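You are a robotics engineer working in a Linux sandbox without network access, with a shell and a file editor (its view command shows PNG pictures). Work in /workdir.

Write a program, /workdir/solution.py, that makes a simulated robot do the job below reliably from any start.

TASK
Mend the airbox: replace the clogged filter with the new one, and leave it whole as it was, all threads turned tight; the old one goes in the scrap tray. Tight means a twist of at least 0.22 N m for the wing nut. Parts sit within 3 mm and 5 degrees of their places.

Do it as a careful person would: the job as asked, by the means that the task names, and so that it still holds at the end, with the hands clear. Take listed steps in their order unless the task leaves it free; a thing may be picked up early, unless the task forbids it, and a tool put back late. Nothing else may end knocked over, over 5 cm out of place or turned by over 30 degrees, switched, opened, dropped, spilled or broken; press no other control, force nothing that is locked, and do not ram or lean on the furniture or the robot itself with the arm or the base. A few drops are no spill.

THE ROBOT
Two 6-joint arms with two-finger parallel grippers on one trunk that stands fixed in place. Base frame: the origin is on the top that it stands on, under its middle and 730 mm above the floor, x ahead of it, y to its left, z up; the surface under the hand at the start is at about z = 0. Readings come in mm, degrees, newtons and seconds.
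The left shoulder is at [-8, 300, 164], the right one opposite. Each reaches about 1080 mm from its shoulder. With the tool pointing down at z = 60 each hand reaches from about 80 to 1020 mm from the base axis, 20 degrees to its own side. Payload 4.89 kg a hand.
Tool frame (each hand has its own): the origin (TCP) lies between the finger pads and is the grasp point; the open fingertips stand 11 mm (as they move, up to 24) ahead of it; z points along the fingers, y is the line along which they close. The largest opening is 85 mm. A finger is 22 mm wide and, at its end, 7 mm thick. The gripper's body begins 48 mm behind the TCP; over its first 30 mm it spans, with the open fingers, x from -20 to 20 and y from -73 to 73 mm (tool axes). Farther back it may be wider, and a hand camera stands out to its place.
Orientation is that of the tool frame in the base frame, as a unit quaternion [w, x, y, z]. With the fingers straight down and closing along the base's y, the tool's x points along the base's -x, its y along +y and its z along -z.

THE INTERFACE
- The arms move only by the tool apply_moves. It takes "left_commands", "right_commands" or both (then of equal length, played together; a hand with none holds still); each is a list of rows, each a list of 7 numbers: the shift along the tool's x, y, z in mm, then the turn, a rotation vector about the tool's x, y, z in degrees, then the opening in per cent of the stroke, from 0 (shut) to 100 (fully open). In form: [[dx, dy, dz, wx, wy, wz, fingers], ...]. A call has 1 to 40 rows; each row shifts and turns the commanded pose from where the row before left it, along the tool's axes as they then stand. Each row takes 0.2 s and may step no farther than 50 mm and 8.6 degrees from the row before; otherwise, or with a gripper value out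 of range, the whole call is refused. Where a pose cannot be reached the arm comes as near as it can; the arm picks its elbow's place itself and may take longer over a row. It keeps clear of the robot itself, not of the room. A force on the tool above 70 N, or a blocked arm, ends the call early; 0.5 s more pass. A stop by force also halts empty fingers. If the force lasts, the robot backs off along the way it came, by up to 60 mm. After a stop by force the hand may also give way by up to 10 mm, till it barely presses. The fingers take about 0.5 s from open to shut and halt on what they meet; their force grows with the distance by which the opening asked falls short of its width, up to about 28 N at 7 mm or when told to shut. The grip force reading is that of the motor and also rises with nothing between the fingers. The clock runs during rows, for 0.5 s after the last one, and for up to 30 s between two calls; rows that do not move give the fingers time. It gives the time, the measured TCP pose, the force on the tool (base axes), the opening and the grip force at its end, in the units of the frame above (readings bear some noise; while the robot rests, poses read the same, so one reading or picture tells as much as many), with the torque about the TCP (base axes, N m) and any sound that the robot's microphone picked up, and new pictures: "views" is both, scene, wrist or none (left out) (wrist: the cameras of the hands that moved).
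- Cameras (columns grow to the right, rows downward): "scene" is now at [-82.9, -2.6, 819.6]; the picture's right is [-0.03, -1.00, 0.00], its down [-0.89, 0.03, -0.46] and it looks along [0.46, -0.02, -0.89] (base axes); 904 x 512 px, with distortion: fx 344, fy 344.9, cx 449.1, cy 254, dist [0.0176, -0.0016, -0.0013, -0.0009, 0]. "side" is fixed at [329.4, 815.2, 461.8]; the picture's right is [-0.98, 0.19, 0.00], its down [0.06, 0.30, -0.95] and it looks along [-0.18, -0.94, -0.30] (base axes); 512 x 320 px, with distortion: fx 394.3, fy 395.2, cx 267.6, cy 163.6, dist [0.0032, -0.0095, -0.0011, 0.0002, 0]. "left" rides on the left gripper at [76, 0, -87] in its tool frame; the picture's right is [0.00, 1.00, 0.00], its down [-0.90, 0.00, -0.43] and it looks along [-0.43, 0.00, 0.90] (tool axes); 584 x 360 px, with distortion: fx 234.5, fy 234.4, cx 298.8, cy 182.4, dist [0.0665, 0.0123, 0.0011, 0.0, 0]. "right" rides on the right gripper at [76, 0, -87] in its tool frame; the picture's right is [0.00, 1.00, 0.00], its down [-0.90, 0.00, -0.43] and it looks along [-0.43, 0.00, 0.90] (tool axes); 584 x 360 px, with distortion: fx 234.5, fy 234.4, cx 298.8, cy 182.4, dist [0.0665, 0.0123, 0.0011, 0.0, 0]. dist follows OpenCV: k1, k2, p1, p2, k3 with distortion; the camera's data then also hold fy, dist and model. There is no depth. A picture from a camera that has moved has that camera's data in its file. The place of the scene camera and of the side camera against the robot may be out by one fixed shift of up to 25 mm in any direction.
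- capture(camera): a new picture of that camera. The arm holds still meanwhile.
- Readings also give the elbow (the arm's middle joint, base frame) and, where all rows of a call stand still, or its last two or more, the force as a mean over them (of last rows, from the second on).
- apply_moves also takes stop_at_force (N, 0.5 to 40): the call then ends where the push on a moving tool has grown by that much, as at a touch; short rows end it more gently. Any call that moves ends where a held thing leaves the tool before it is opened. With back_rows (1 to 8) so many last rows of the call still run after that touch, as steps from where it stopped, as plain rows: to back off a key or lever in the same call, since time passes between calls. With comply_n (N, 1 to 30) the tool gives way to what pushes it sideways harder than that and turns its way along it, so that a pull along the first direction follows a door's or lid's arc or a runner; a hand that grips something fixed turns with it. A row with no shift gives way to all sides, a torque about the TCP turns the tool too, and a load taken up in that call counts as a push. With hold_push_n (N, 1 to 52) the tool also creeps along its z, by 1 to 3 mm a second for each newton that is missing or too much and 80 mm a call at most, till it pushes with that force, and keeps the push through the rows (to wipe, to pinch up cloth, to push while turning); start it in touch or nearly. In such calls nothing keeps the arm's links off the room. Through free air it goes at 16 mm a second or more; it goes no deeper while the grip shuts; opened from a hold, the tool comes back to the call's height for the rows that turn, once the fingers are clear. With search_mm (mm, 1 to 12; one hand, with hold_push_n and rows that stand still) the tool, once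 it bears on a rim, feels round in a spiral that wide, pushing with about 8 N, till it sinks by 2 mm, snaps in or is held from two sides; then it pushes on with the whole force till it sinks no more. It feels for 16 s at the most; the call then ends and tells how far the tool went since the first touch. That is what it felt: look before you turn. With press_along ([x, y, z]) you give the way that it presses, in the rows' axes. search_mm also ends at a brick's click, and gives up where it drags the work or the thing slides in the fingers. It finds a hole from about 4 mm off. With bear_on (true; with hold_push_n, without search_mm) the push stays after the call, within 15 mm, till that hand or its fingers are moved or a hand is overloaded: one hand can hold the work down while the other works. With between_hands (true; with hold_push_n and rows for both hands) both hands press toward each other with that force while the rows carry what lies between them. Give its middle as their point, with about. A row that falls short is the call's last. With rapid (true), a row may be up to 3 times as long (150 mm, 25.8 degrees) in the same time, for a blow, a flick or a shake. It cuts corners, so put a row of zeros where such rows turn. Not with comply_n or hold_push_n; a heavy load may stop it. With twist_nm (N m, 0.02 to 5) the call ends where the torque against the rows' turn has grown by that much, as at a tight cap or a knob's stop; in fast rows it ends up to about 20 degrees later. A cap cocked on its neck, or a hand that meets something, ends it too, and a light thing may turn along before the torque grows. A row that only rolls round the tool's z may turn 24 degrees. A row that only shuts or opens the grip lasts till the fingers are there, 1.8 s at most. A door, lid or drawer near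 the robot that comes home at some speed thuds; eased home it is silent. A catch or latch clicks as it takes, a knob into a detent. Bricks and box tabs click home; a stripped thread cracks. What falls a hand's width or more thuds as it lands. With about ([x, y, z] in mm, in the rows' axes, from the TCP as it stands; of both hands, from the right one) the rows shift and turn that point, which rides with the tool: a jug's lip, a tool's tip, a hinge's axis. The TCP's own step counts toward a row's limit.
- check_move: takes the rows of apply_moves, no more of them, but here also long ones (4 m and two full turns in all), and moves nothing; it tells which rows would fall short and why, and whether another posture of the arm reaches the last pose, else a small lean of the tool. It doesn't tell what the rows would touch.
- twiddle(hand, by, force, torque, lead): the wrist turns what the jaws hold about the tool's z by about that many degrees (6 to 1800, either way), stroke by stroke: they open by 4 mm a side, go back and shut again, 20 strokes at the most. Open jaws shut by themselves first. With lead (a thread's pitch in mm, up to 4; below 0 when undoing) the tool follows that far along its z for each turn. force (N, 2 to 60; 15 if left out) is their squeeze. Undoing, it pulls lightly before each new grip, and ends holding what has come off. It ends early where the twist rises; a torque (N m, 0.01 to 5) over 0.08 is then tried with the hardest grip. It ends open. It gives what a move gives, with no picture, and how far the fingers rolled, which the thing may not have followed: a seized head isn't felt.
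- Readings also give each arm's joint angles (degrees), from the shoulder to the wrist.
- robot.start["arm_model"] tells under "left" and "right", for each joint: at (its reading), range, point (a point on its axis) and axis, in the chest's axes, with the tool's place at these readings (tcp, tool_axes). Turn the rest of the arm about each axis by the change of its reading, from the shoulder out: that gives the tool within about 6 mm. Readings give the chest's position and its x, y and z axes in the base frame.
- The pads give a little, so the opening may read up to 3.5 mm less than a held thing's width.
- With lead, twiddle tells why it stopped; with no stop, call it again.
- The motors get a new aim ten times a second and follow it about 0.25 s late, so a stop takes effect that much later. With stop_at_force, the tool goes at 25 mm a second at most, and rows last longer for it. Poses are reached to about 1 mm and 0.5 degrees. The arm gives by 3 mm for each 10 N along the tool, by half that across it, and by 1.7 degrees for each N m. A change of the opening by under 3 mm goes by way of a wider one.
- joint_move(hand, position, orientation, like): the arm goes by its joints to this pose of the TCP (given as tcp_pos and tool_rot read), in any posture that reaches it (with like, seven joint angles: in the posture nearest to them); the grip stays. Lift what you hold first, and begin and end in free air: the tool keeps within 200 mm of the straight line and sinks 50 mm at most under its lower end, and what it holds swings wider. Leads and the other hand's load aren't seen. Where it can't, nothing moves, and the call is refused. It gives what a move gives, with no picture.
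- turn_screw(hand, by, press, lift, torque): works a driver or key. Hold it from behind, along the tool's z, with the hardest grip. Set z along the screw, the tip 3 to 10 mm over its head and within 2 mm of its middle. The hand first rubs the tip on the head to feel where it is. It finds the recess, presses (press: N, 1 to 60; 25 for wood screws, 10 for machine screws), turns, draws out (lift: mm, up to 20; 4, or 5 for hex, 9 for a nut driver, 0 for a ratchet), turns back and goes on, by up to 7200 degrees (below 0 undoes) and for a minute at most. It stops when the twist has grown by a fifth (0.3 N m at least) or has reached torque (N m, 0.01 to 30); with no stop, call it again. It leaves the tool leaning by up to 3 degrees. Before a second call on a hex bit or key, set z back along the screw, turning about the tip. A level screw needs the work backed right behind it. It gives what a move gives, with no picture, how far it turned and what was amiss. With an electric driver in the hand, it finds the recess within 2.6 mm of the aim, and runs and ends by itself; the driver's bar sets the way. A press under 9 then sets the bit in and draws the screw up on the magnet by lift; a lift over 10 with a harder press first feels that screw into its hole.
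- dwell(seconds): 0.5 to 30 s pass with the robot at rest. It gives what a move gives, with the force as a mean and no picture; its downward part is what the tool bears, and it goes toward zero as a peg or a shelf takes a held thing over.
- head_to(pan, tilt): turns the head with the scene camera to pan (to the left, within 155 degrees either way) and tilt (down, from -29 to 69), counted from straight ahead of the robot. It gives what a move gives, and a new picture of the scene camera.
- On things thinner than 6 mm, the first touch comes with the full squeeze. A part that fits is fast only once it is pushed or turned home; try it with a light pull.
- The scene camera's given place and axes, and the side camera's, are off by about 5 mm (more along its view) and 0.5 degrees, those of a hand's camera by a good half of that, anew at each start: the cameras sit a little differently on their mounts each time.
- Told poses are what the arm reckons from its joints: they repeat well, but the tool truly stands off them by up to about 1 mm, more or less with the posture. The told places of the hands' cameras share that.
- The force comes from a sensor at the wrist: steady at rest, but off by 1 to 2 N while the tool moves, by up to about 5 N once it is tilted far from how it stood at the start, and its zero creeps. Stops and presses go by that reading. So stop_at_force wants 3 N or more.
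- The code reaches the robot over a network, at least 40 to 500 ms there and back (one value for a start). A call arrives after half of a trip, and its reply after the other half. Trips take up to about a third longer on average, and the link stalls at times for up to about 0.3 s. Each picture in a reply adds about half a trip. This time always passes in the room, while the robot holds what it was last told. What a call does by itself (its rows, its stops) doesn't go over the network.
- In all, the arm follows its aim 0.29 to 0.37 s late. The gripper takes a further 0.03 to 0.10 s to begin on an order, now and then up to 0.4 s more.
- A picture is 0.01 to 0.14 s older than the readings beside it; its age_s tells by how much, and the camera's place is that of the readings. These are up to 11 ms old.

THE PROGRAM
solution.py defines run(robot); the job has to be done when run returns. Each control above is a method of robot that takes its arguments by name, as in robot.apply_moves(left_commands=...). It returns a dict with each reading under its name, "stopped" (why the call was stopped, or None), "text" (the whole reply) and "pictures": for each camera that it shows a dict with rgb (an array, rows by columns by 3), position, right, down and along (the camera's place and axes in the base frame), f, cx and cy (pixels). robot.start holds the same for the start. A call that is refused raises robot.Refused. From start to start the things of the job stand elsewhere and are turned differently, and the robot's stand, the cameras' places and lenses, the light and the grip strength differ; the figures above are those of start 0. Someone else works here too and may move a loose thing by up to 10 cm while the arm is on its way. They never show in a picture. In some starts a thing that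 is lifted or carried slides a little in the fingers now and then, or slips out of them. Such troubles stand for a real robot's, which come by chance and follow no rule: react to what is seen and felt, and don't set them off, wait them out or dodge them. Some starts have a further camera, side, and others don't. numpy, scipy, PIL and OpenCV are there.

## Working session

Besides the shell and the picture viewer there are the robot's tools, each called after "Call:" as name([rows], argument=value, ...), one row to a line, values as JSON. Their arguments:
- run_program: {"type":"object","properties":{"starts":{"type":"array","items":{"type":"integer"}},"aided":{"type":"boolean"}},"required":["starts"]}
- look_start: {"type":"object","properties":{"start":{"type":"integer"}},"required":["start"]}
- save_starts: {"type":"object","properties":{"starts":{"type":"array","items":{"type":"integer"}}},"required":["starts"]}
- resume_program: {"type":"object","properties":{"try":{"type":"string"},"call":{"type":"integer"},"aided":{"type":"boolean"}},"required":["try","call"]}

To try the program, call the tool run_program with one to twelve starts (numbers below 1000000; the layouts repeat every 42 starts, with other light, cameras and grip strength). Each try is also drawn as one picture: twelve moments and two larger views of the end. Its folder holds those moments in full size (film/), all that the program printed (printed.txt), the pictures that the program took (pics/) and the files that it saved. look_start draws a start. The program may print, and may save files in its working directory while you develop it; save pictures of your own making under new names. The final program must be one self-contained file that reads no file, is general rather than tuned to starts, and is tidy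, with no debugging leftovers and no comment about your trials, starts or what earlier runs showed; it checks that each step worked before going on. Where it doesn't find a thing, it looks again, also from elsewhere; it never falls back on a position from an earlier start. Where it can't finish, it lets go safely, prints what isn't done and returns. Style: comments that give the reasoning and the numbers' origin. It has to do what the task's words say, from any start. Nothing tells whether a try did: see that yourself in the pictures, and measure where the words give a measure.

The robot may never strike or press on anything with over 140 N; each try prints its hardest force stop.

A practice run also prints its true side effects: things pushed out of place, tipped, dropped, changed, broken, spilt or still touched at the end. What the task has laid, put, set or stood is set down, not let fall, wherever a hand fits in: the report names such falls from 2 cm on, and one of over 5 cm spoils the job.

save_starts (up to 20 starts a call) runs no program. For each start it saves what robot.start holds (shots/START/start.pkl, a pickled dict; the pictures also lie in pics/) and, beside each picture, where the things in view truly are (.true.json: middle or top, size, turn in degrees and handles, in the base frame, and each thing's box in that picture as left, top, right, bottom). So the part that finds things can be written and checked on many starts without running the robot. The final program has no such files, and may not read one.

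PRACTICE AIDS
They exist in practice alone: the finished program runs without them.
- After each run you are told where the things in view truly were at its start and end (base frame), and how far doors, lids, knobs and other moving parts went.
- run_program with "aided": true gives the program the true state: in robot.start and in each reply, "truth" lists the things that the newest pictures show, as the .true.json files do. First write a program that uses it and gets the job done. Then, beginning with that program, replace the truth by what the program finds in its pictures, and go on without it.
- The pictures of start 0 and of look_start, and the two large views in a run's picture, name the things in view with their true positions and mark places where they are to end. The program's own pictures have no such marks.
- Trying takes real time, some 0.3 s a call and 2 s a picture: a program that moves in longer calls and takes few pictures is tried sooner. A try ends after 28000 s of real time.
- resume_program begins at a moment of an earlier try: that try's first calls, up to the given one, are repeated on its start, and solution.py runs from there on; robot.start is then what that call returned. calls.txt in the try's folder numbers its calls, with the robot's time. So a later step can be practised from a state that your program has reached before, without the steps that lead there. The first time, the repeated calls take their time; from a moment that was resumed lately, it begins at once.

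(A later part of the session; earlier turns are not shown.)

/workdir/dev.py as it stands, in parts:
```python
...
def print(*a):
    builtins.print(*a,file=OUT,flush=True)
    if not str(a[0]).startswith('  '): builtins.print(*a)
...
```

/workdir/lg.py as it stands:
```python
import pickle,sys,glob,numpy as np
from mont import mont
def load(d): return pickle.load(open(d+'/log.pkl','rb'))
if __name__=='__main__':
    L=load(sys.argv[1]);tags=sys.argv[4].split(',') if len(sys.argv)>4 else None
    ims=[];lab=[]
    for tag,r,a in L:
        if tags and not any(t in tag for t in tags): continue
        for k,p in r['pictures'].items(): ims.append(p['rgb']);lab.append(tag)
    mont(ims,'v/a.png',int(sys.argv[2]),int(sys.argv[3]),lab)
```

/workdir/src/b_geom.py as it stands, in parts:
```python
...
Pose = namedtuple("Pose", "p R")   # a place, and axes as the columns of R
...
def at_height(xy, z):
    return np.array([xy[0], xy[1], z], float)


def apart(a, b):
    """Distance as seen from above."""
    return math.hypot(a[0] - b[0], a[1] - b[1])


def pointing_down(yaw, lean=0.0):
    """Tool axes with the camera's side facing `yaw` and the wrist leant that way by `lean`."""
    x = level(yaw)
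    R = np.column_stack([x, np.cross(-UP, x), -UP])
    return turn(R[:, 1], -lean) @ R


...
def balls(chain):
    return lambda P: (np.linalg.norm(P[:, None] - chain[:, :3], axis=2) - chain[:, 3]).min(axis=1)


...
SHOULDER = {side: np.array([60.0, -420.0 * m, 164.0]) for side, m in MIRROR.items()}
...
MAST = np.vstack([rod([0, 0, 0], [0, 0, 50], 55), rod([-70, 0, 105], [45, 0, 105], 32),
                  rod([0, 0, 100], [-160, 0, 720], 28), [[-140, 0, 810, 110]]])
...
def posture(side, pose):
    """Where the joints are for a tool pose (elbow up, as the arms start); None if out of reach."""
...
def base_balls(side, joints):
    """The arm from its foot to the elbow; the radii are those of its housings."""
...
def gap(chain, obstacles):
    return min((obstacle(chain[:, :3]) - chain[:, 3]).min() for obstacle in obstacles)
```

```bash
cd /workdir && ls runs | tail -30 && cat runs/033_start23/out.txt | cut -c1-210
```

```text
030_start0
030_start17
030_start3
031_start11
031_start16
031_start18
031_start21
031_start23
031_start27
031_start28
031_start37
031_start38
031_start39
031_start4
031_start6
032_start1
032_start17
032_start3
033_start1
033_start13
033_start16
033_start20
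033_start23
033_start27
033_start37
033_start38
033_start4
033_start6
033_start8
033_start9
   25.8 #5 find_standing . 78.00 0.50 -> [171. 102.  78.]/y0/t0 
   25.8 #5 find_standing . 0.00 1.00 . -> [ 160.7 -232.2    0. ]/y90/t0 
   25.8 #5 find_standing . 0.00 1.40 . -> None 
   12.6 #5 make_way -> None @[ 339.5 -229.7  479.4]/y-89/t180 w85.2 r80 F[ 0.8 -0.1 -0.4] T0.0
   60.5 #9 find_stud cover wing nut . -> [170.5  99.9 164. ]/y90/t0 
   60.5 #9 find_standing . 0.00 1.40 . -> None 
   60.5 #9 find_standing . 0.00 0.50 -> [ 52.3 213.2   0. ]/y0/t0 
   100.3 #9 is_on_thread -> True @[170.4  99.7 190.9]/y-27/t180 w12.5 r90 F[ 0.6 -0.6 -0.2] T0.04
   113.6 #9 is_on_thread -> True @[169.6 100.  191.6]/y-27/t180 w12.5 r90 F[ 0.7 -0.3  0.1] T0.04
   128.8 #9 is_on_thread -> True @[170.3  99.7 191.7]/y-26/t180 w12.5 r90 F[ 2.  -3.3  0.1] T-0.04
   144.2 #9 is_on_thread -> True @[169.8 100.  192.2]/y-27/t180 w12.5 r90 F[ 0.5 -0.3 -0.6] T-0.02
   157.8 #9 is_on_thread -> True @[170.1  99.9 192.5]/y-27/t180 w12.8 r90 F[ 0.5 -0.5 -0.3] T-0.03
   171.6 #9 is_on_thread -> True @[169.9 100.1 193.4]/y-26/t180 w12.5 r90 F[ 0.4 -0.5  0. ] T0.02
   185.4 #9 is_on_thread -> True @[170.  100.  193.8]/y-27/t180 w12.5 r90 F[ 0.7 -0.4 -0.3] T0.04
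   198.9 #9 is_on_thread -> True @[169.8  99.9 194.1]/y-26/t180 w12.5 r90 F[ 1.1 -0.7  0.2] T0.04
   212.5 #9 is_on_thread -> True @[169.8  99.9 194.4]/y-27/t180 w12.8 r90 F[ 0.8 -0.2  0. ] T0.0
   224.7 #9 is_on_thread -> False @[170.   99.8 197. ]/y-27/t180 w12.8 r90 F[ 0.6 -0.3 -0.2] T0.02
   231.5 #9 take wing nut -> None @[169.4  99.8 224.7]/y48/t180 w12.0 r165 F[ 0.5  0.5 -0.7] T-0.01
   236.7 #9 carry wing nut [292.  245.5   0. ]/y-30/t0 35.00 -> True @[291.2 245.9  61.6]/y-30/t180 w12.0 r90 F[ 0.9  0.4 -0.3] T0.04
   stop 242.5 [291.6 245.7  28. ]/y-30/t180 stopped in row 19 (right hand): the force on the tool changed by as much as was asked; the []
   246.1 #9 stand wing nut [292.  245.5   0. ]/y-30/t0 -> None @[291.6 245.7  83.2]/y-30/t180 w34.0 r90 F[ 0.7 -0.4 -0.8] T0.0
   246.1 #10 find_again wing nut . False -> (0.86, [293.1 245.2   0. ]/y-29/t0) 
   246.1 #10 make_way cover -> None @[291.6 245.7  83.2]/y-30/t180 w34.0 r90 F[ 0.7 -0.4 -0.8] T0.0
   273.9 #10 close_on cover (., 38.00, 74.00) -> None @[169.5 100.2 174.8]/y-135/t180 w37.2 r-18 F[1.4 0.  0.2] T-0.01
   279.4 #10 lift cover -> None @[169.5 100.2 287.1]/y-135/t180 w37.2 r-18 F[ 0.6  0.1 -0.9] T0.0
   279.4 #11 in_hand cover . [ 0.3  0.  96.5]/y135/t180 -> (0.69, [-0.1  0.  97. ]/y135/t180) 
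   279.4 #11 take cover -> None @[169.5 100.2 287.1]/y-135/t180 w37.2 r-18 F[ 0.6  0.1 -0.9] T0.0
   283.9 #11 carry cover [304.9 -60.9   0. ]/y60/t0 35.00 -> True @[304.9 -60.8 131.6]/y-165/t180 w37.2 r-23 F[ 0.9  0.  -1.1] T0.02
   283.9 #12 in_hand cover . [-0.1  0.  97. ]/y135/t180 -> (0.26, [ 0.4  0.  99.5]/y135/t179) 
   stop 290.1 [305.  -60.8  99.5]/y-165/t180 stopped in row 18 (right hand): the force on the tool changed by as much as was asked; the []
   293.6 #12 stand cover [304.9 -60.9   0. ]/y60/t0 -> None @[304.8 -60.5 154.8]/y-165/t180 w59.5 r-23 F[ 0.9 -0.2 -0.3] T-0.01
   293.6 #13 find_again cover . False -> (1.01, [304.8 -60.6   0. ]/y60/t0) 
   293.6 #13 make_way clogged filter -> None @[304.8 -60.5 154.8]/y-165/t180 w59.5 r-23 F[ 0.9 -0.2 -0.3] T-0.01
   306.4 #13 close_on clogged filter (., 56.00, 46.00) -> None @[169.6 100.3 144.6]/y-120/t180 w55.2 r-4 F[ 0.4 -1.   3.1] T0.02
   311.8 #13 lift clogged filter -> None @[169.  100.4 256.6]/y-120/t180 w55.2 r-4 F[ 0.7  0.  -0.8] T0.02
   311.8 #14 in_hand clogged filter . [ 0.2 -0.  66.1]/y150/t180 -> (0.75, [ 0.1  0.  67.4]/y150/t179) 
   311.8 #14 take clogged filter -> None @[169.  100.4 256.6]/y-120/t180 w55.2 r-4 F[ 0.7  0.  -0.8] T0.02
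   315.7 #15 in_hand clogged filter . [ 0.1  0.  67.4]/y150/t179 -> (0.54, [-0.1  0.  67.5]/y150/t179) 
   321.0 #15 carry clogged filter [ 160.7 -232.2    4. ]/y180/t0 44.00 -> True @[ 160.4 -232.5  116. ]/y-30/t180 w55.2 r127 F[ 1.   0.3 -0.2] T0.03
   321.0 #16 in_hand clogged filter . [-0.1  0.  67.5]/y150/t179 -> (0.98, [ 0.3  0.  67.4]/y150/t179) 
   stop 327.9 [ 160.6 -232.6   70.8]/y-30/t180 stopped in row 22 (right hand): the force on the tool changed by as much as was asked; the []
   331.4 #16 stand clogged filter [ 160.7 -232.2    4. ]/y180/t0 -> None @[ 160.4 -232.4  125.4]/y-30/t180 w77.2 r128 F[ 0.6 -0.3 -0.5] T0.0
   331.4 #17 find_again clogged filter . False -> (1.20, [ 161.4 -232.6    4. ]/y180/t0) 
   331.4 #17 make_way new filter -> None @[ 160.4 -232.4  125.4]/y-30/t180 w77.2 r128 F[ 0.6 -0.3 -0.5] T0.0
   stop 335.6 [ 173.7 -230.   173.8]/y-30/t179 stopped in row 4 (right hand): the arm was blocked (upper arm on something outside); the c []
   335.6 #17 take new filter -> RAISED @[ 173.7 -230.   173.8]/y-30/t179 w80.5 r129 F[ 0.6  0.  -0.2] T0.02
new filter: the right arm did not get to [ 52. 213. 121.]
   340.5 #17 let_go new filter -> None @[ 173.8 -229.9  228.9]/y-30/t179 w85.2 r129 F[0.5 0.1 0. ] T0.0
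   351.3 #19 find_fallen new filter . . [169.9  99.9 193.8] -> (0.07, [  77. -364.   66.]/y17/t171) 
   362.3 #21 find_fallen new filter . . [169.9  99.9 193.8] -> (0.16, [ 105.3 -366.    60.7]/y-160/t159) 
   376.0 #23 find_fallen new filter . . [169.9  99.9 193.8] -> (0.00, [91.9 91.  28. ]/y-100/t90) 
   388.6 #25 find_fallen new filter . . [169.9  99.9 193.8] -> (2.08, [ 50.7 211.6  -0.2]/y7/t1) 
   401.9 #27 find_fallen new filter . . [169.9  99.9 193.8] -> (2.12, [ 51.2 213.1  -0.7]/y-32/t0) 
   401.9 #27 look_closely new filter [ 50.7 211.6  -0.2]/y7/t1 -> True @[ 51.1 212.  120.6]/y169/t180 w85.2 r-90 F[ 0.9  0.4 -0.4] T0.03
   401.9 #27 search new filter -> None @[ 51.1 212.  120.6]/y169/t180 w85.2 r-90 F[ 0.9  0.4 -0.4] T0.03
   401.9 #27 make_way new filter -> None @[ 51.1 212.  120.6]/y169/t180 w85.2 r-90 F[ 0.9  0.4 -0.4] T0.03
   408.4 #28 find_again new filter . False -> (1.13, [ 51.2 212.6   0. ]/y90/t0) 
   412.8 #29 find_again new filter . False -> (1.06, [ 51.1 212.7   0. ]/y90/t0) 
   416.4 #29 close_on new filter (., 56.00, 46.00) -> None @[ 50.9 212.9  66.2]/y-105/t180 w53.5 r-4 F[ 0.9 -0.5  2.3] T0.02
   418.8 #29 lift new filter -> None @[ 50.9 212.6 105.4]/y-105/t180 w53.5 r-4 F[ 1.1  0.  -0.6] T0.0
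   418.8 #30 in_hand new filter . [-0.  -0.  65.9]/y165/t180 -> (0.81, [ 0.5  0.  67.1]/y165/t179) 
   418.8 #30 take new filter -> None @[ 50.9 212.6 105.4]/y-105/t180 w53.5 r-4 F[ 1.1  0.  -0.6] T0.0
   421.9 #31 in_hand new filter . [ 0.5  0.  67.1]/y165/t179 -> (0.80, [ 0.5  0.  66.5]/y165/t179) 
   426.8 #31 carry new filter [169.9  99.9  78. ]/y60/t0 113.00 -> True @[169.3  99.6 257.8]/y-135/t180 w53.5 r-18 F[ 0.6 -0.1 -0.5] T0.01
   431.6 #32 in_hand new filter . [ 0.5  0.  66.5]/y165/t179 -> (0.81, [ 0.4  0.  67.2]/y165/t179) 
   stop 450.5 [169.6 100.  144.5]/y-135/t180 stopped in row 22 (right hand): the force on the tool changed by as much as was asked; the []
   450.5 #33 in_hand new filter . [ 0.4  0.  67.2]/y165/t179 -> (0.61, [ 0.4  0.  67.2]/y165/t179) 
   454.7 #34 find_again new filter . True -> (0.93, [170.2 100.3  76.3]/y60/t0) 
   454.7 #34 fit new filter -> None @[169.5 100.2 199.2]/y-135/t180 w75.5 r-18 F[ 0.6 -0.6 -0.3] T-0.02
   454.7 #34 make_way cover -> None @[169.5 100.2 199.2]/y-135/t180 w75.5 r-18 F[ 0.6 -0.6 -0.3] T-0.02
   459.0 #35 find_again cover . False -> (1.24, [305.1 -60.6   0. ]/y60/t0) 
   469.4 #36 find_again cover . False -> (1.00, [304.8 -60.4   0. ]/y60/t0) 
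   479.0 #36 close_on cover (., 38.00, 74.00) -> None @[304.2 -60.5  96.7]/y-120/t180 w37.2 r22 F[ 0.5 -0.4  0.2] T0.02
   481.6 #36 lift cover -> None @[304.2 -60.8 136.5]/y-120/t180 w37.2 r22 F[ 0.6  0.5 -1.2] T0.01
   481.6 #37 in_hand cover . [ 0.5 -0.  96.5]/y180/t180 -> (0.82, [-0.4  0.  97.2]/y180/t179) 
   481.6 #37 take cover -> None @[304.2 -60.8 136.5]/y-120/t180 w37.2 r22 F[ 0.6  0.5 -1.2] T0.01
   486.1 #37 carry cover [169.9  99.9  78. ]/y90/t0 113.00 -> True @[169.3 100.3 288.1]/y-90/t180 w37.2 r26 F[ 0.7 -0.3 -1.1] T0.01
   491.3 #38 in_hand cover . [-0.4  0.  97.2]/y180/t179 -> (1.00, [-0.1  0.  97. ]/y180/t179) 
   stop 508.0 [169.   99.4 174.9]/y-90/t180 stopped in row 11 (right hand): the force on the tool changed by as much as was asked; the []
   508.0 #39 in_hand cover . [-0.1  0.  97. ]/y180/t179 -> (0.98, [-0.8  0.  97. ]/y180/t178) 
   512.1 #40 find_again cover . True -> (1.37, [169.8  99.8  77.6]/y90/t0) 
   512.1 #40 fit cover -> None @[169.   99.3 229.5]/y-90/t180 w59.5 r26 F[ 0.9 -0.2  0. ] T-0.02
   512.1 #40 make_way wing nut -> None @[169.   99.3 229.5]/y-90/t180 w59.5 r26 F[ 0.9 -0.2  0. ] T-0.02
   520.2 #41 find_again wing nut . False -> (0.87, [292.7 245.6   0. ]/y-29/t0) 
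   530.9 #42 find_again wing nut . False -> (0.88, [293.  245.3   0. ]/y-31/t0) 
   534.9 #42 close_on wing nut ((0, 180), 12.40, 2.50) -> None @[291.5 245.6  25.8]/y-30/t180 w12.8 r90 F[ 0.7 -0.2  0. ] T0.02
   537.4 #42 lift wing nut -> None @[291.1 245.6  66.1]/y-30/t180 w12.8 r90 F[ 0.7 -0.3 -0.7] T0.0
   537.4 #42 take wing nut -> None @[291.1 245.6  66.1]/y-30/t180 w12.8 r90 F[ 0.7 -0.3 -0.7] T0.0
   542.4 #42 carry wing nut [169.9  99.9 169. ]/y-27/t0 28.00 -> True @[169.2  99.6 221.9]/y-26/t180 w12.8 r90 F[ 0.7 -0.2 -0.1] T0.01
   stop 555.7 [169.7 100.1 195. ]/y-26/t180 stopped in row 26 (right hand): the force on the tool changed by as much as was asked; the []
   562.7 #42 is_on_thread -> True @[170.   99.8 194.6]/y153/t180 w12.5 r-90 F[ 3.3  3.1 -2.2] T0.05
   stop 720.2 [169.9 100.3 191.3]/y-107/t180 stopped in row 8 (right hand): the torque grew by the amount asked; the commanded pose is  []
   744.5 #42 screw_on wing nut -> None @[169.5 100.4 291.2]/y-166/t180 w46.8 r-50 F[ 0.9 -0.7 -0.1] T-0.01
The airbox is mended.
   offsets {'left': array([0., 0., 0.]), 'right': array([-0.7,  1.9, -1.9])} stud [169.9  99.9 193.8]
```

```bash
cd /workdir && python3 -c "
import pickle,glob,numpy as np
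np.set_printoptions(precision=2,suppress=True,linewidth=200)
S=np.vstack([pickle.load(open(f,'rb')) for f in glob.glob('runs/033_*/set.pkl')])
print(len(S)); print(np.bincount(S[:,0].astype(int)))
b=S[S[:,0]>=5]
print('full retries: xy',np.percentile(np.hypot(b[:,1],b[:,2]),[10,50,90,100]),'z',np.percentile(b[:,3],[0,10,50,90,100]),'ang',np.percentile(b[:,4],[10,50,90,100]))
print(np.array(pickle.load(open('runs/033_start23/set.pkl','rb'))))
"; cat vt.py; cat mont.py
```

```text
429
[  0 142  10   6   5 266]
full retries: xy [0.48 0.77 1.34 3.52] z [-1.7  -0.38  0.3   0.8   1.7 ] ang [0.13 0.26 0.44 2.06]
[[ 4.    0.4  -0.09 -0.1   0.3 ]
 [ 5.   -0.2   0.61  0.1   0.3 ]
 [ 1.   -0.2  -0.09 -0.4   0.2 ]
 [ 2.   -0.25  0.2  -0.8   0.28]
 [ 2.    0.25  0.1  -0.7   0.3 ]
 [ 1.   -0.27 -0.03 -0.7   0.23]
 [ 1.    0.14 -0.13 -0.3   0.2 ]
 [ 1.   -0.08  0.19 -0.4   0.32]
 [ 1.    0.12  0.06 -0.5   0.23]
 [ 1.   -0.07 -0.15 -0.7   0.26]
 [ 1.   -0.34 -0.02 -1.    0.23]
 [ 5.   -0.28  0.48  0.4   0.33]
 [ 5.   -0.28  0.38 -0.    0.33]
 [ 1.   -0.38 -0.12  0.2   0.16]
 [ 1.   -0.18  0.38  0.5   0.16]
 [ 1.   -0.22 -0.24 -0.2   0.12]
 [ 1.   -0.32 -0.04  0.3   0.12]
 [ 5.   -0.39  0.27  0.8   1.04]
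 [ 5.   -0.4   0.13 -0.5   0.26]
 [ 5.   -0.6   0.63 -0.    0.26]
 [ 5.   -0.57 -0.47  0.26  1.15]
 [ 5.   -0.55 -0.16  0.2   0.26]
 [ 1.   -0.15  0.04 -0.7   0.26]
 [ 5.   -0.27 -0.48 -0.3   0.13]
 [ 5.   -0.68 -0.32  0.1   0.17]
 [ 5.   -0.68 -0.42 -0.1   0.32]
 [ 5.   -0.68 -0.72  0.4   0.21]
 [ 5.   -0.88 -0.12  0.2   0.38]
 [ 5.   -0.98 -0.02  0.2   0.3 ]
 [ 5.   -0.98 -0.12  0.1   0.13]
 [ 5.   -0.98 -0.22  0.3   0.13]
 [ 5.   -0.58  0.08  0.1   0.31]
 [ 5.   -0.78 -0.32  0.1   0.34]]
import glob,numpy as np,cv2,pickle,time,sys
src=''.join(open(p).read() for p in sorted(glob.glob('src/[a-e]*_*.py')))
exec(compile(src,'all','exec'))
from lg import load
from mont import mont
np.set_printoptions(precision=2,suppress=True,linewidth=200)
TN={'wing nut':'wing nut','cover':'airbox cover','clogged filter':'clogged filter','new filter':'new filter'}
def page_of(L):
    for e in L:
        t=truth_of(e,'leaflet')
        if t: P=upright(t['centre'],0,t['yaw']);s=SH['leaflet'];return [P.p+(s.middle+1.03*(s.edges-s.middle))@P.R.T]
    return []
def view_of(e,offset=None,other=None,page=[]):
    tag,r,a=e
    links=[MAST]+[base_balls(x['side'],posture(x['side'],Pose(x['p'],x['R']))) for x in (a,other) if x]
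    return View(r['pictures'][a['side']],Pose(a['p'],a['R']),a['w'],np.zeros(3) if offset is None else offset,a.get('links',np.vstack(links)),a.get('page',page))
def survey_views(L):
    st={e[2]['side']:e[2] for e in L[:2]};V=[]
    for e in L:
        st[e[2]['side']]=e[2];V.append(view_of(e,None,[x for k,x in st.items() if k!=e[2]['side']][0]))
    return V
def truth_of(e,name):
    for t in e[1]['truth']:
        if t['name']==TN.get(name,name) and ('centre' in t or name=='scrap tray'): return t
def tpose(t):
    if 'top' in t: return upright(t['top'],0,t['yaw'])
    return upright(t['centre'],t['centre'][2]-t['size'][2]/2,t['yaw'])
def draw(v,shape,pose,zoom=3,pad=1.3,col=(0,255,0),size=None):
    im=np.clip(255*(v.picture['rgb']/255.)**.7,0,255).astype('u1')
    mid=pose.p+pose.R@shape.middle;u0,v0=v.project(mid[None]);h=size or max(12,shape.size*.5*pad*1.3*234/max(((mid-v.position)@v.axes[:,2]),30));z=160/h*zoom/3
    M=np.float32([[z,0,-(u0[0]-h)*z],[0,z,-(v0[0]-h)*z]]);n=int(2*h*z)
    out=cv2.warpAffine(im,M,(n,n),flags=cv2.INTER_CUBIC)
    E,a,b,w=v.contour(shape,pose);u,t=v.project(pose.p+E@pose.R.T)
    for x,y,k in zip(u,t,w):
        if k>0: cv2.circle(out,(int(round((x-u0[0]+h)*z*4)),int(round((y-v0[0]+h)*z*4))),3,col,-1,cv2.LINE_AA,2)
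    return out
SH={'cover':cover_shape(),'new filter':filter_shape(ORANGE,YELLOW),'clogged filter':filter_shape(BROWN,BLACK),'scrap tray':tray_shape(),'leaflet':leaflet_shape(),'wing nut':nut_shape()}
PARTS={p.name:p for p in new_parts()};EY=Eyes.__new__(Eyes)
import sys
from PIL import Image, ImageDraw
def mont(files,out,cols,w=None,labels=None):
    ims=[Image.open(f).convert('RGB') if isinstance(f,str) else Image.fromarray(f) if hasattr(f,"shape") else f for f in files]
    if w: ims=[i.resize((w,int(i.height*w/i.width)),Image.LANCZOS) for i in ims]
    W=max(i.width for i in ims);H=max(i.height for i in ims)
    rows=(len(ims)+cols-1)//cols
    M=Image.new('RGB',(W*cols,H*rows))
    for k,i in enumerate(ims):
        M.paste(i,((k%cols)*W,(k//cols)*H))
        ImageDraw.Draw(M).text(((k%cols)*W+3,(k//cols)*H+3),labels[k] if labels else (files[k][-34:] if isinstance(files[k],str) else str(k)),fill=(255,255,0))
    M.save(out)
if __name__=='__main__':
    mont(sys.argv[4:],sys.argv[1],int(sys.argv[2]),int(sys.argv[3]) or None)
```

```bash
cd /workdir && ls runs/033_start23 runs/033_start23/film | head -50; grep -n -i "blocked" runs/033_start23/calls.txt | head; sed -n 1,5p runs/033_start23/calls.txt | cut -c1-300; cat > t30.py <<'E'
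from vt import *
for p in ([160.4,-232.4,125.4],[173.7,-230,173.8],[160.6,-232.6,70.8],[173.8,-229.9,228.9]):
    j=posture('right',Pose(np.array(p),pointing_down(-30)))
    b=base_balls('right',j)
    print(p,j.heading,j.elbow,'minx',(b[:,0]-b[:,3]).min(),'miny',(b[:,1]-b[:,3]).min(),'mast',gap(b,[balls(MAST)]))
    print(b[-8:])
E
python3 t30.py; cat shots/23/*.true.json | head -c 2500; ls shots/23 shots/23/pics
```

```text
runs/033_start23:
calls.txt
film
film.png
log.pkl
out.txt
pics
printed.txt
set.pkl
solution.py

runs/033_start23/film:
00_0s.png
01_26s.png
02_75s.png
03_98s.png
04_126s.png
05_180s.png
06_223s.png
07_316s.png
08_402s.png
09_505s.png
10_693s.png
11_745s.png
1 0.3 s check_move
2 4.5 s apply_moves
3 4.7 s capture
4 5.1 s check_move
5 12.6 s apply_moves
[160.4, -232.4, 125.4] 22.812120953477823 [-234.04 -543.68  444.83] minx -356.19989413443005 miny -607.6776270336932 mast 184.9289129024354
[[-238.54 -395.86  398.03   54.  ]
 [-263.04 -406.17  421.43   54.  ]
 [-287.55 -416.47  444.83   54.  ]
 [-292.2  -405.41  444.83   64.  ]
 [-277.66 -439.98  444.83   64.  ]
 [-263.12 -474.54  444.83   64.  ]
 [-248.58 -509.11  444.83   64.  ]
 [-234.04 -543.68  444.83   64.  ]]
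[173.7, -230, 173.8] 21.861062600933465 [-231.62 -537.    450.17] minx -351.4769163771414 miny -601.001685434531 mast 184.07473029068524
[[-234.4  -389.43  402.47   54.  ]
 [-258.71 -399.18  426.32   54.  ]
 [-283.01 -408.93  450.17   54.  ]
 [-287.48 -397.79  450.17   64.  ]
 [-273.51 -432.59  450.17   64.  ]
 [-259.55 -467.39  450.17   64.  ]
 [-245.59 -502.2   450.17   64.  ]
 [-231.62 -537.    450.17   64.  ]]
[160.6, -232.6, 70.8] 22.72133273135026 [-210.43 -533.24  471.69] minx -332.3656519559479 miny -597.2409023077305 mast 184.84506220880456
[[-218.66 -387.08  420.4    54.  ]
 [-241.19 -396.51  446.04   54.  ]
 [-263.73 -405.95  471.69   54.  ]
 [-268.37 -394.88  471.69   64.  ]
 [-253.88 -429.47  471.69   64.  ]
 [-239.4  -464.06  471.69   64.  ]
 [-224.91 -498.65  471.69   64.  ]
 [-210.43 -533.24  471.69   64.  ]]
[173.8, -229.9, 228.9] 21.879110789937727 [-232.28 -537.37  449.35] minx -352.1744760850616 miny -601.3708601323732 mast 184.09044008734645
[[-234.99 -389.75  401.79   54.  ]
 [-259.35 -399.53  425.57   54.  ]
 [-283.7  -409.31  449.35   54.  ]
 [-288.17 -398.18  449.35   64.  ]
 [-274.2  -432.97  449.35   64.  ]
 [-260.23 -467.77  449.35   64.  ]
 [-246.25 -502.57  449.35   64.  ]
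 [-232.28 -537.37  449.35   64.  ]]
shots/23:
pics
start.pkl

shots/23/pics:
000_left.json
000_left.png
000_left.true.json
000_right.json
000_right.png
000_right.true.json
000_scene.json
000_scene.png
000_scene.true.json
000_side.json
000_side.png
000_side.true.jsoncat: 'shots/23/*.true.json': No such file or directory
```

View /workdir/runs/033_start23/film.png

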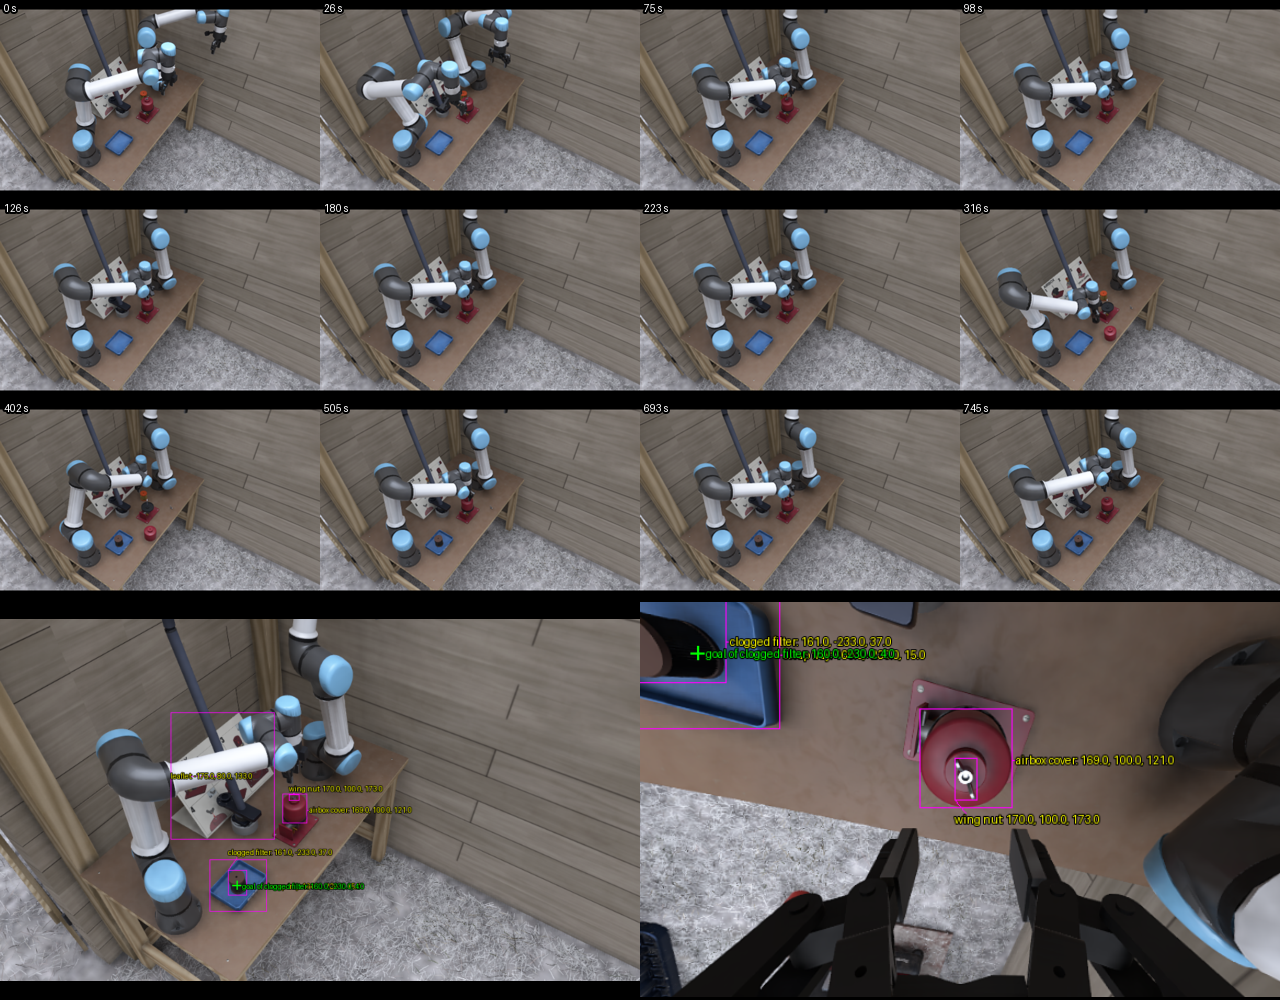

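```bash
cd /workdir && python3 mont.py v/a.png 2 800 runs/033_start23/film/07_316s.png runs/033_start23/film/00_0s.png shots/23/pics/000_scene.png shots/23/pics/000_side.png
```

```text
(no output)
```

View /workdir/v/a.png

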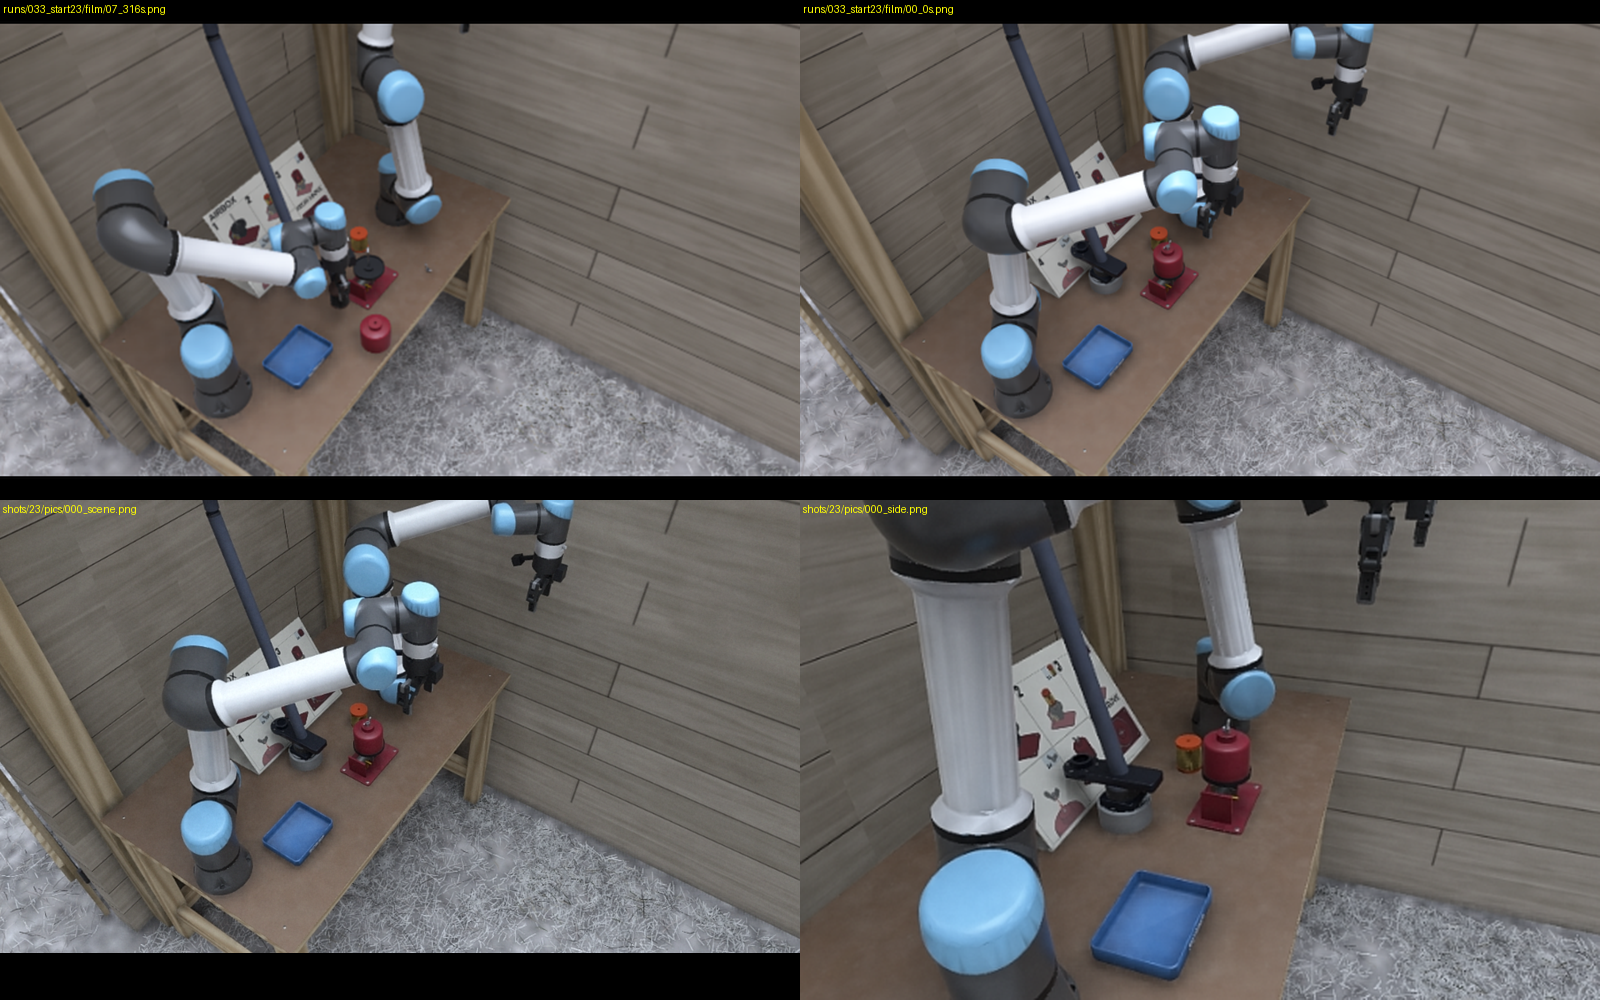

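```bash
cd /workdir && cat > t30.py <<'E'
from vt import *
import json
for name,side,tray in (('A','left',(140,230)),('B','right',(160,-230)),('C','right',(360,-330))):
    for lean in (0,12,24):
        best=[]
        for yaw in range(0,360,15):
            r=[]
            for z in (70,115,130,200,300):
                j=posture(side,Pose(at_height(tray,z),pointing_down(yaw,lean)))
                if j is None or abs(j.roll)>170: break
                b=base_balls(side,j);k=(b[:,0]-b[:,3]).argmin();r.append((b[k,0]-b[k,3],b[k,1]))
            else: best.append((min(r),yaw))
        print(name,lean,max(best))
# new filter distance from worker's shoulder
for s in range(42):
    T={}
    for f in glob.glob(f'shots/{s}/pics/*.true.json'):
        d=json.load(open(f));d=d if isinstance(d,list) else d.get('things',d)
        for t in d: T[t['name']]=t
    n=T.get('new filter');tr=T.get('scrap tray');
    if not n or not tr: print(s,'?');continue
    tp=tr.get('top') or tr.get('centre');side='left' if tp[1]>0 else 'right'
    j=posture(side,Pose(at_height(n['centre'],120),pointing_down(0)));b=base_balls(side,j)
    print(s,n['centre'][:2],round(apart(n['centre'],SHOULDER[side])),round((b[:,0]-b[:,3]).min()),end=' | ')
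E
python3 t30.py; ls shots/17/pics shots/37/pics;  python3 mont.py v/a.png 2 800 shots/17/pics/000_scene.png shots/37/pics/000_scene.png runs/033_start37/film/07*.png runs/032_start17/film/07*.png
```

```text
A 0 ((np.float64(-370.6890188064182), np.float64(436.03193120711853)), 345)
A 12 ((np.float64(-310.1761730263411), np.float64(463.7895010529849)), 285)
A 24 ((np.float64(-260.9397833690616), np.float64(457.2324019592903)), 285)
B 0 ((np.float64(-361.16342554243204), np.float64(-412.5063709413217)), 345)
B 12 ((np.float64(-303.20651647779073), np.float64(-427.11094334784354)), 60)
B 24 ((np.float64(-254.88407141045087), np.float64(-417.7216309202356)), 60)
C 0 ((np.float64(-210.45974621208006), np.float64(-388.6630220326664)), 330)
C 12 ((np.float64(-155.51734707547615), np.float64(-406.29806916568333)), 15)
C 24 ((np.float64(-98.34774250147115), np.float64(-415.54048838323774)), 15)
0 [27.0, -222.0] 643 -152 | 1 [152.0, -265.0] 691 -146 | 2 [277.0, -133.0] 594 -128 | 3 [275.0, 251.0] 705 -136 | 4 [177.0, -366.0] 795 -147 | 5 [158.0, -230.0] 657 -145 | 6 [194.0, -319.0] 751 -144 | 7 [289.0, -202.0] 663 -131 | 8 [138.0, -238.0] 663 -146 | 9 [8.0, -152.0] 574 -152 | 10 [159.0, -280.0] 707 -146 | 11 [91.0, -274.0] 695 -150 | 12 [162.0, -245.0] 673 -145 | 13 [230.0, -207.0] 650 -138 | 14 [231.0, -196.0] 639 -137 | 15 [246.0, -157.0] 606 -133 | 16 [80.0, -276.0] 696 -150 | 17 [381.0, 193.0] 692 -121 | 18 [237.0, -342.0] 782 -142 | 19 [119.0, -226.0] 649 -147 | 20 [93.0, -224.0] 645 -149 | 21 [83.0, -275.0] 695 -150 | 22 [41.0, -256.0] 676 -152 | 23 [51.0, 213.0] 633 -151 | 24 [154.0, -231.0] 658 -145 | 25 [31.0, -170.0] 591 -152 | 26 [-3.0, -190.0] 613 -153 | 27 [132.0, -289.0] 713 -148 | 28 [149.0, 219.0] 645 -145 | 29 [127.0, -240.0] 663 -147 | 30 [174.0, -277.0] 706 -145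 | 31 [99.0, -253.0] 674 -149 | 32 [36.0, -183.0] 603 -151 | 33 [177.0, -212.0] 643 -143 | 34 [36.0, -231.0] 651 -152 | 35 [202.0, -297.0] 731 -143 | 36 [215.0, -242.0] 680 -140 | 37 [506.0, -3.0] 611 -80 | 38 [47.0, -278.0] 698 -152 | 39 [242.0, 292.0] 735 -140 | 40 [240.0, -78.0] 530 -128 | 41 [14.0, -159.0] 581 -152 | shots/17/pics:
000_left.json
000_left.png
000_left.true.json
000_right.json
000_right.png
000_right.true.json
000_scene.json
000_scene.png
000_scene.true.json
000_side.json
000_side.png
000_side.true.json

shots/37/pics:
000_left.json
000_left.png
000_left.true.json
000_right.json
000_right.png
000_right.true.json
000_scene.json
000_scene.png
000_scene.true.json
000_side.json
000_side.png
000_side.true.json
```

View /workdir/v/a.png

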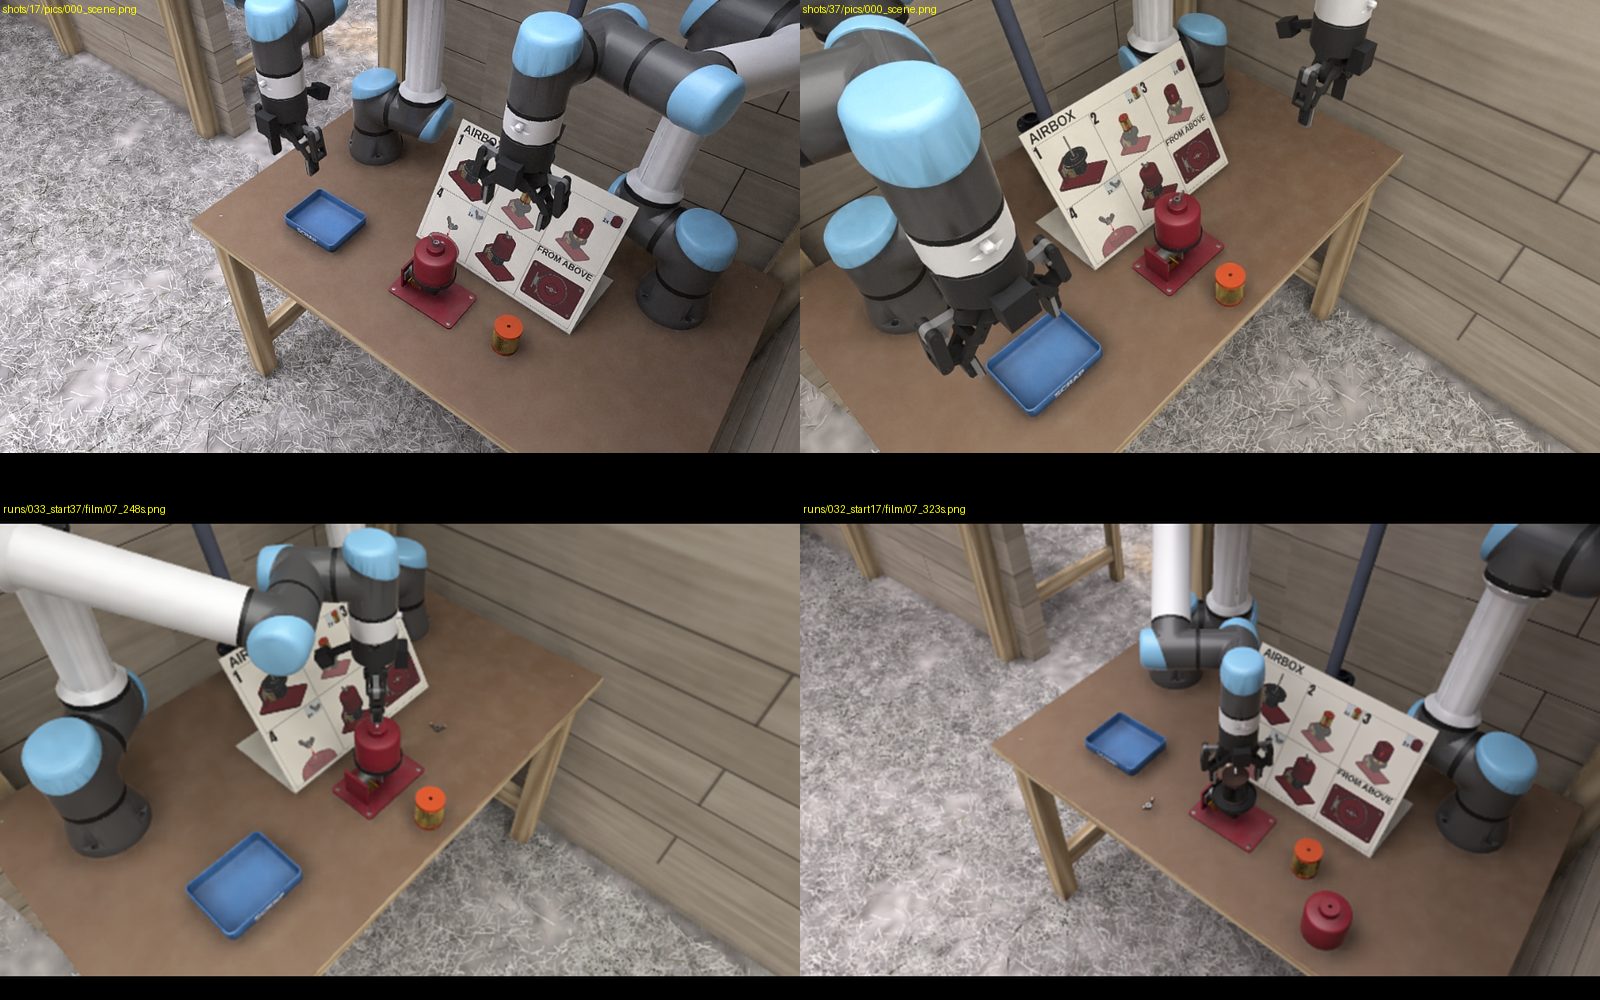

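```bash
cd /workdir; grep -n "new filter\|stop\|SPIRAL" runs/033_start16/out.txt | cut -c1-200 | sed -n 1,70p
```

```text
19:   stop 272.9 [ 295.1 -195.6   27.2]/y180/t180 stopped in row 21 (left hand): the force on the tool changed by as much as was asked; the  []
30:   stop 323.3 [308.6  47.4  97.4]/y165/t180 stopped in row 21 (left hand): the force on the tool changed by as much as was asked; the  []
41:   stop 374.3 [161.7 214.2  69.4]/y-150/t180 stopped in row 20 (left hand): the force on the tool changed by as much as was asked; the  []
44:   378.0 #18 make_way new filter -> None @[161.7 214.1 124.1]/y-150/t180 w77.3 r57 F[ 0.1 -0.1 -0.8] T-0.01
45:   389.9 #19 find_again new filter . False -> (1.25, [  79.6 -275.7    0. ]/y0/t0) 
46:   400.8 #20 find_again new filter . False -> (1.15, [  79.3 -275.4    0. ]/y0/t0) 
47:   411.0 #20 close_on new filter (., 56.00, 46.00) -> None @[  78.7 -273.9   66.4]/y105/t180 w53.9 r2 F[0.2 0.4 1.6] T-0.01
48:   413.6 #20 lift new filter -> None @[  78.8 -273.7  105. ]/y105/t180 w53.9 r2 F[ 0.1 -0.2 -1. ] T-0.01
49:   413.6 #21 in_hand new filter . [-1.   0.  65.8]/y105/t180 -> (0.98, [-1.3 -0.  67. ]/y105/t179) 
50:   413.6 #21 take new filter -> None @[  78.8 -273.7  105. ]/y105/t180 w53.9 r2 F[ 0.1 -0.2 -1. ] T-0.01
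51:   416.1 #22 in_hand new filter . [-1.3 -0.  67. ]/y105/t179 -> (0.94, [-1.1 -0.  67.3]/y105/t179) 
52:   421.8 #22 carry new filter [ 130.3 -100.    78. ]/y0/t0 113.00 -> True @[130.  -97.7 258.7]/y105/t180 w53.2 r-8 F[ 0.1 -0.1 -0.9] T0.0
53:   426.5 #23 in_hand new filter . [-1.1 -0.  67.3]/y105/t179 -> (1.01, [-0.9 -0.  67.3]/y105/t179) 
54:   stop 445.0 [130.3 -98.7 150.6]/y105/t180 stopped in row 17 (left hand): the force on the tool changed by as much as was asked; the  []
55:   445.0 #24 in_hand new filter . [-0.9 -0.  67.3]/y105/t179 -> (0.82, [-1.  -0.  67.3]/y105/t179) 
56:   448.3 #25 in_hand new filter . [-1.  -0.  67.3]/y105/t179 -> (0.98, [-0.8 -0.  67.2]/y105/t178) 
57:   stop 466.6 [129.9 -98.9 150.5]/y105/t180 stopped in row 16 (left hand): the force on the tool changed by as much as was asked; the  []
58:   466.6 #26 in_hand new filter . [-0.8 -0.  67.2]/y105/t178 -> (0.82, [-1.2 -0.  67.3]/y105/t178) 
59:   470.1 #27 in_hand new filter . [-1.2 -0.  67.3]/y105/t178 -> (0.94, [-0.9 -0.  67.2]/y105/t178) 
60:   stop 488.3 [129.8 -98.7 150.3]/y105/t180 stopped in row 16 (left hand): the force on the tool changed by as much as was asked; the  []
61:   488.3 #28 in_hand new filter . [-0.9 -0.  67.2]/y105/t178 -> (0.80, [-1.  -0.  67.1]/y105/t178) 
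62:   491.7 #29 in_hand new filter . [-1.  -0.  67.1]/y105/t178 -> (0.96, [-0.9 -0.  67.2]/y105/t178) 
63:   stop 510.3 [130.  -98.6 150.5]/y105/t180 stopped in row 16 (left hand): the force on the tool changed by as much as was asked; the  []
64:   510.3 #30 in_hand new filter . [-0.9 -0.  67.2]/y105/t178 -> (0.83, [-1.4 -0.  67.5]/y105/t178) 
65:   510.3 #30 fit new filter -> RAISED @[130.  -98.6 150.5]/y105/t180 w53.2 r-8 F[0.1 0.3 0. ] T0.01
66:new filter: it does not go down on the stud
67:   516.3 #30 lift new filter -> None @[129.5 -98.2 258.6]/y105/t180 w53.2 r-8 F[ 0.5 -0.2 -1.1] T-0.01
68:   520.0 #31 in_hand new filter . [-1.4 -0.  67.5]/y105/t178 -> (0.98, [ 2.3 -0.  71. ]/y105/t175) 
69:   523.3 #31 carry new filter [195.3  78.6   0. ]/y30/t0 35.00 -> True @[194.5  80.8 106.4]/y135/t176 w53.2 r2 F[-0.3 -0.8 -0.9] T0.03
70:   523.3 #32 in_hand new filter . [ 2.3 -0.  71. ]/y105/t175 -> (0.94, [ 2.5 -0.  70.8]/y105/t175) 
71:   stop 530.1 [194.4  81.3  70.1]/y135/t176 stopped in row 21 (left hand): the force on the tool changed by as much as was asked; the  []
72:   534.3 #32 stand new filter [195.3  78.6   0. ]/y30/t0 -> None @[191.3  83.2 125. ]/y135/t176 w75.2 r2 F[ 0.3 -0.6 -0.7] T0.0
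73:   534.3 #33 find_again new filter . False -> (1.24, [196.   78.3   0. ]/y30/t0) 
74:   534.3 #33 let_go new filter -> False @[191.3  83.2 125. ]/y135/t176 w75.2 r2 F[ 0.3 -0.6 -0.7] T0.0
75:   534.3 #33 make_way new filter -> None @[191.3  83.2 125. ]/y135/t176 w75.2 r2 F[ 0.3 -0.6 -0.7] T0.0
76:   536.7 #34 find_again new filter . False -> (1.20, [196.2  78.8   0. ]/y30/t0) 
77:   547.5 #35 find_again new filter . False -> (1.17, [195.6  78.6   0. ]/y30/t0) 
78:   557.5 #35 close_on new filter (., 56.00, 46.00) -> None @[197.   79.4  65.9]/y135/t180 w52.8 r1 F[-0.  -0.6  0. ] T-0.01
79:   560.3 #35 lift new filter -> None @[196.6  79.9 106.5]/y135/t180 w52.8 r1 F[ 0.  -0.6 -0.9] T0.0
80:   560.3 #36 in_hand new filter . [-0.5 -0.  66.1]/y105/t180 -> (0.90, [ 0.2 -0.  66.8]/y105/t179) 
81:   560.3 #36 take new filter -> None @[196.6  79.9 106.5]/y135/t180 w52.8 r1 F[ 0.  -0.6 -0.9] T0.0
82:   563.5 #37 in_hand new filter . [ 0.2 -0.  66.8]/y105/t179 -> (1.02, [-0.2 -0.  66.9]/y105/t179) 
83:   567.5 #37 carry new filter [ 130.3 -100.    78. ]/y0/t0 113.00 -> True @[130.  -98.7 257.7]/y105/t180 w52.8 r-8 F[ 0.3 -0.6 -0.7] T0.0
84:   572.2 #38 in_hand new filter . [-0.2 -0.  66.9]/y105/t179 -> (1.02, [ 0.3 -0.  66.4]/y105/t178) 
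85:   stop 591.7 [130.3 -99.3 143.9]/y105/t180 stopped in row 21 (left hand): the force on the tool changed by as much as was asked; the  []
86:   591.7 #39 in_hand new filter . [ 0.3 -0.  66.4]/y105/t178 -> (0.78, [-0.3 -0.  66.4]/y105/t178) 
87:   596.0 #40 find_again new filter . True -> (1.06, [ 130.  -100.9   76.9]/y0/t0) 
88:   596.0 #40 fit new filter -> None @[130.  -98.7 198.7]/y105/t180 w75.2 r-8 F[ 0.3 -1.2 -0.7] T0.0
98:   stop 651.5 [ 130.5 -100.   175.1]/y90/t179 stopped in row 10 (left hand): the force on the tool changed by as much as was asked; the  []
108:   stop 692.6 [130.6 -98.6 223.5]/y-158/t180 stopped in row 11 (left hand): the held thing left the tool; the commanded pose is now the []
127:   stop 761.6 [231.7  66.4  29.2]/y-150/t156 stopped in row 21 (left hand): the force on the tool changed by as much as was asked; the  []
138:   stop 812.8 [131.8 -99.4 195.8]/y-158/t180 stopped in row 30 (left hand): the force on the tool changed by as much as was asked; the  []
140:   stop 985.8 [ 130.7 -100.7  191.3]/y123/t180 stopped in row 7 (left hand): the torque grew by the amount asked; the commanded pose is n []
```

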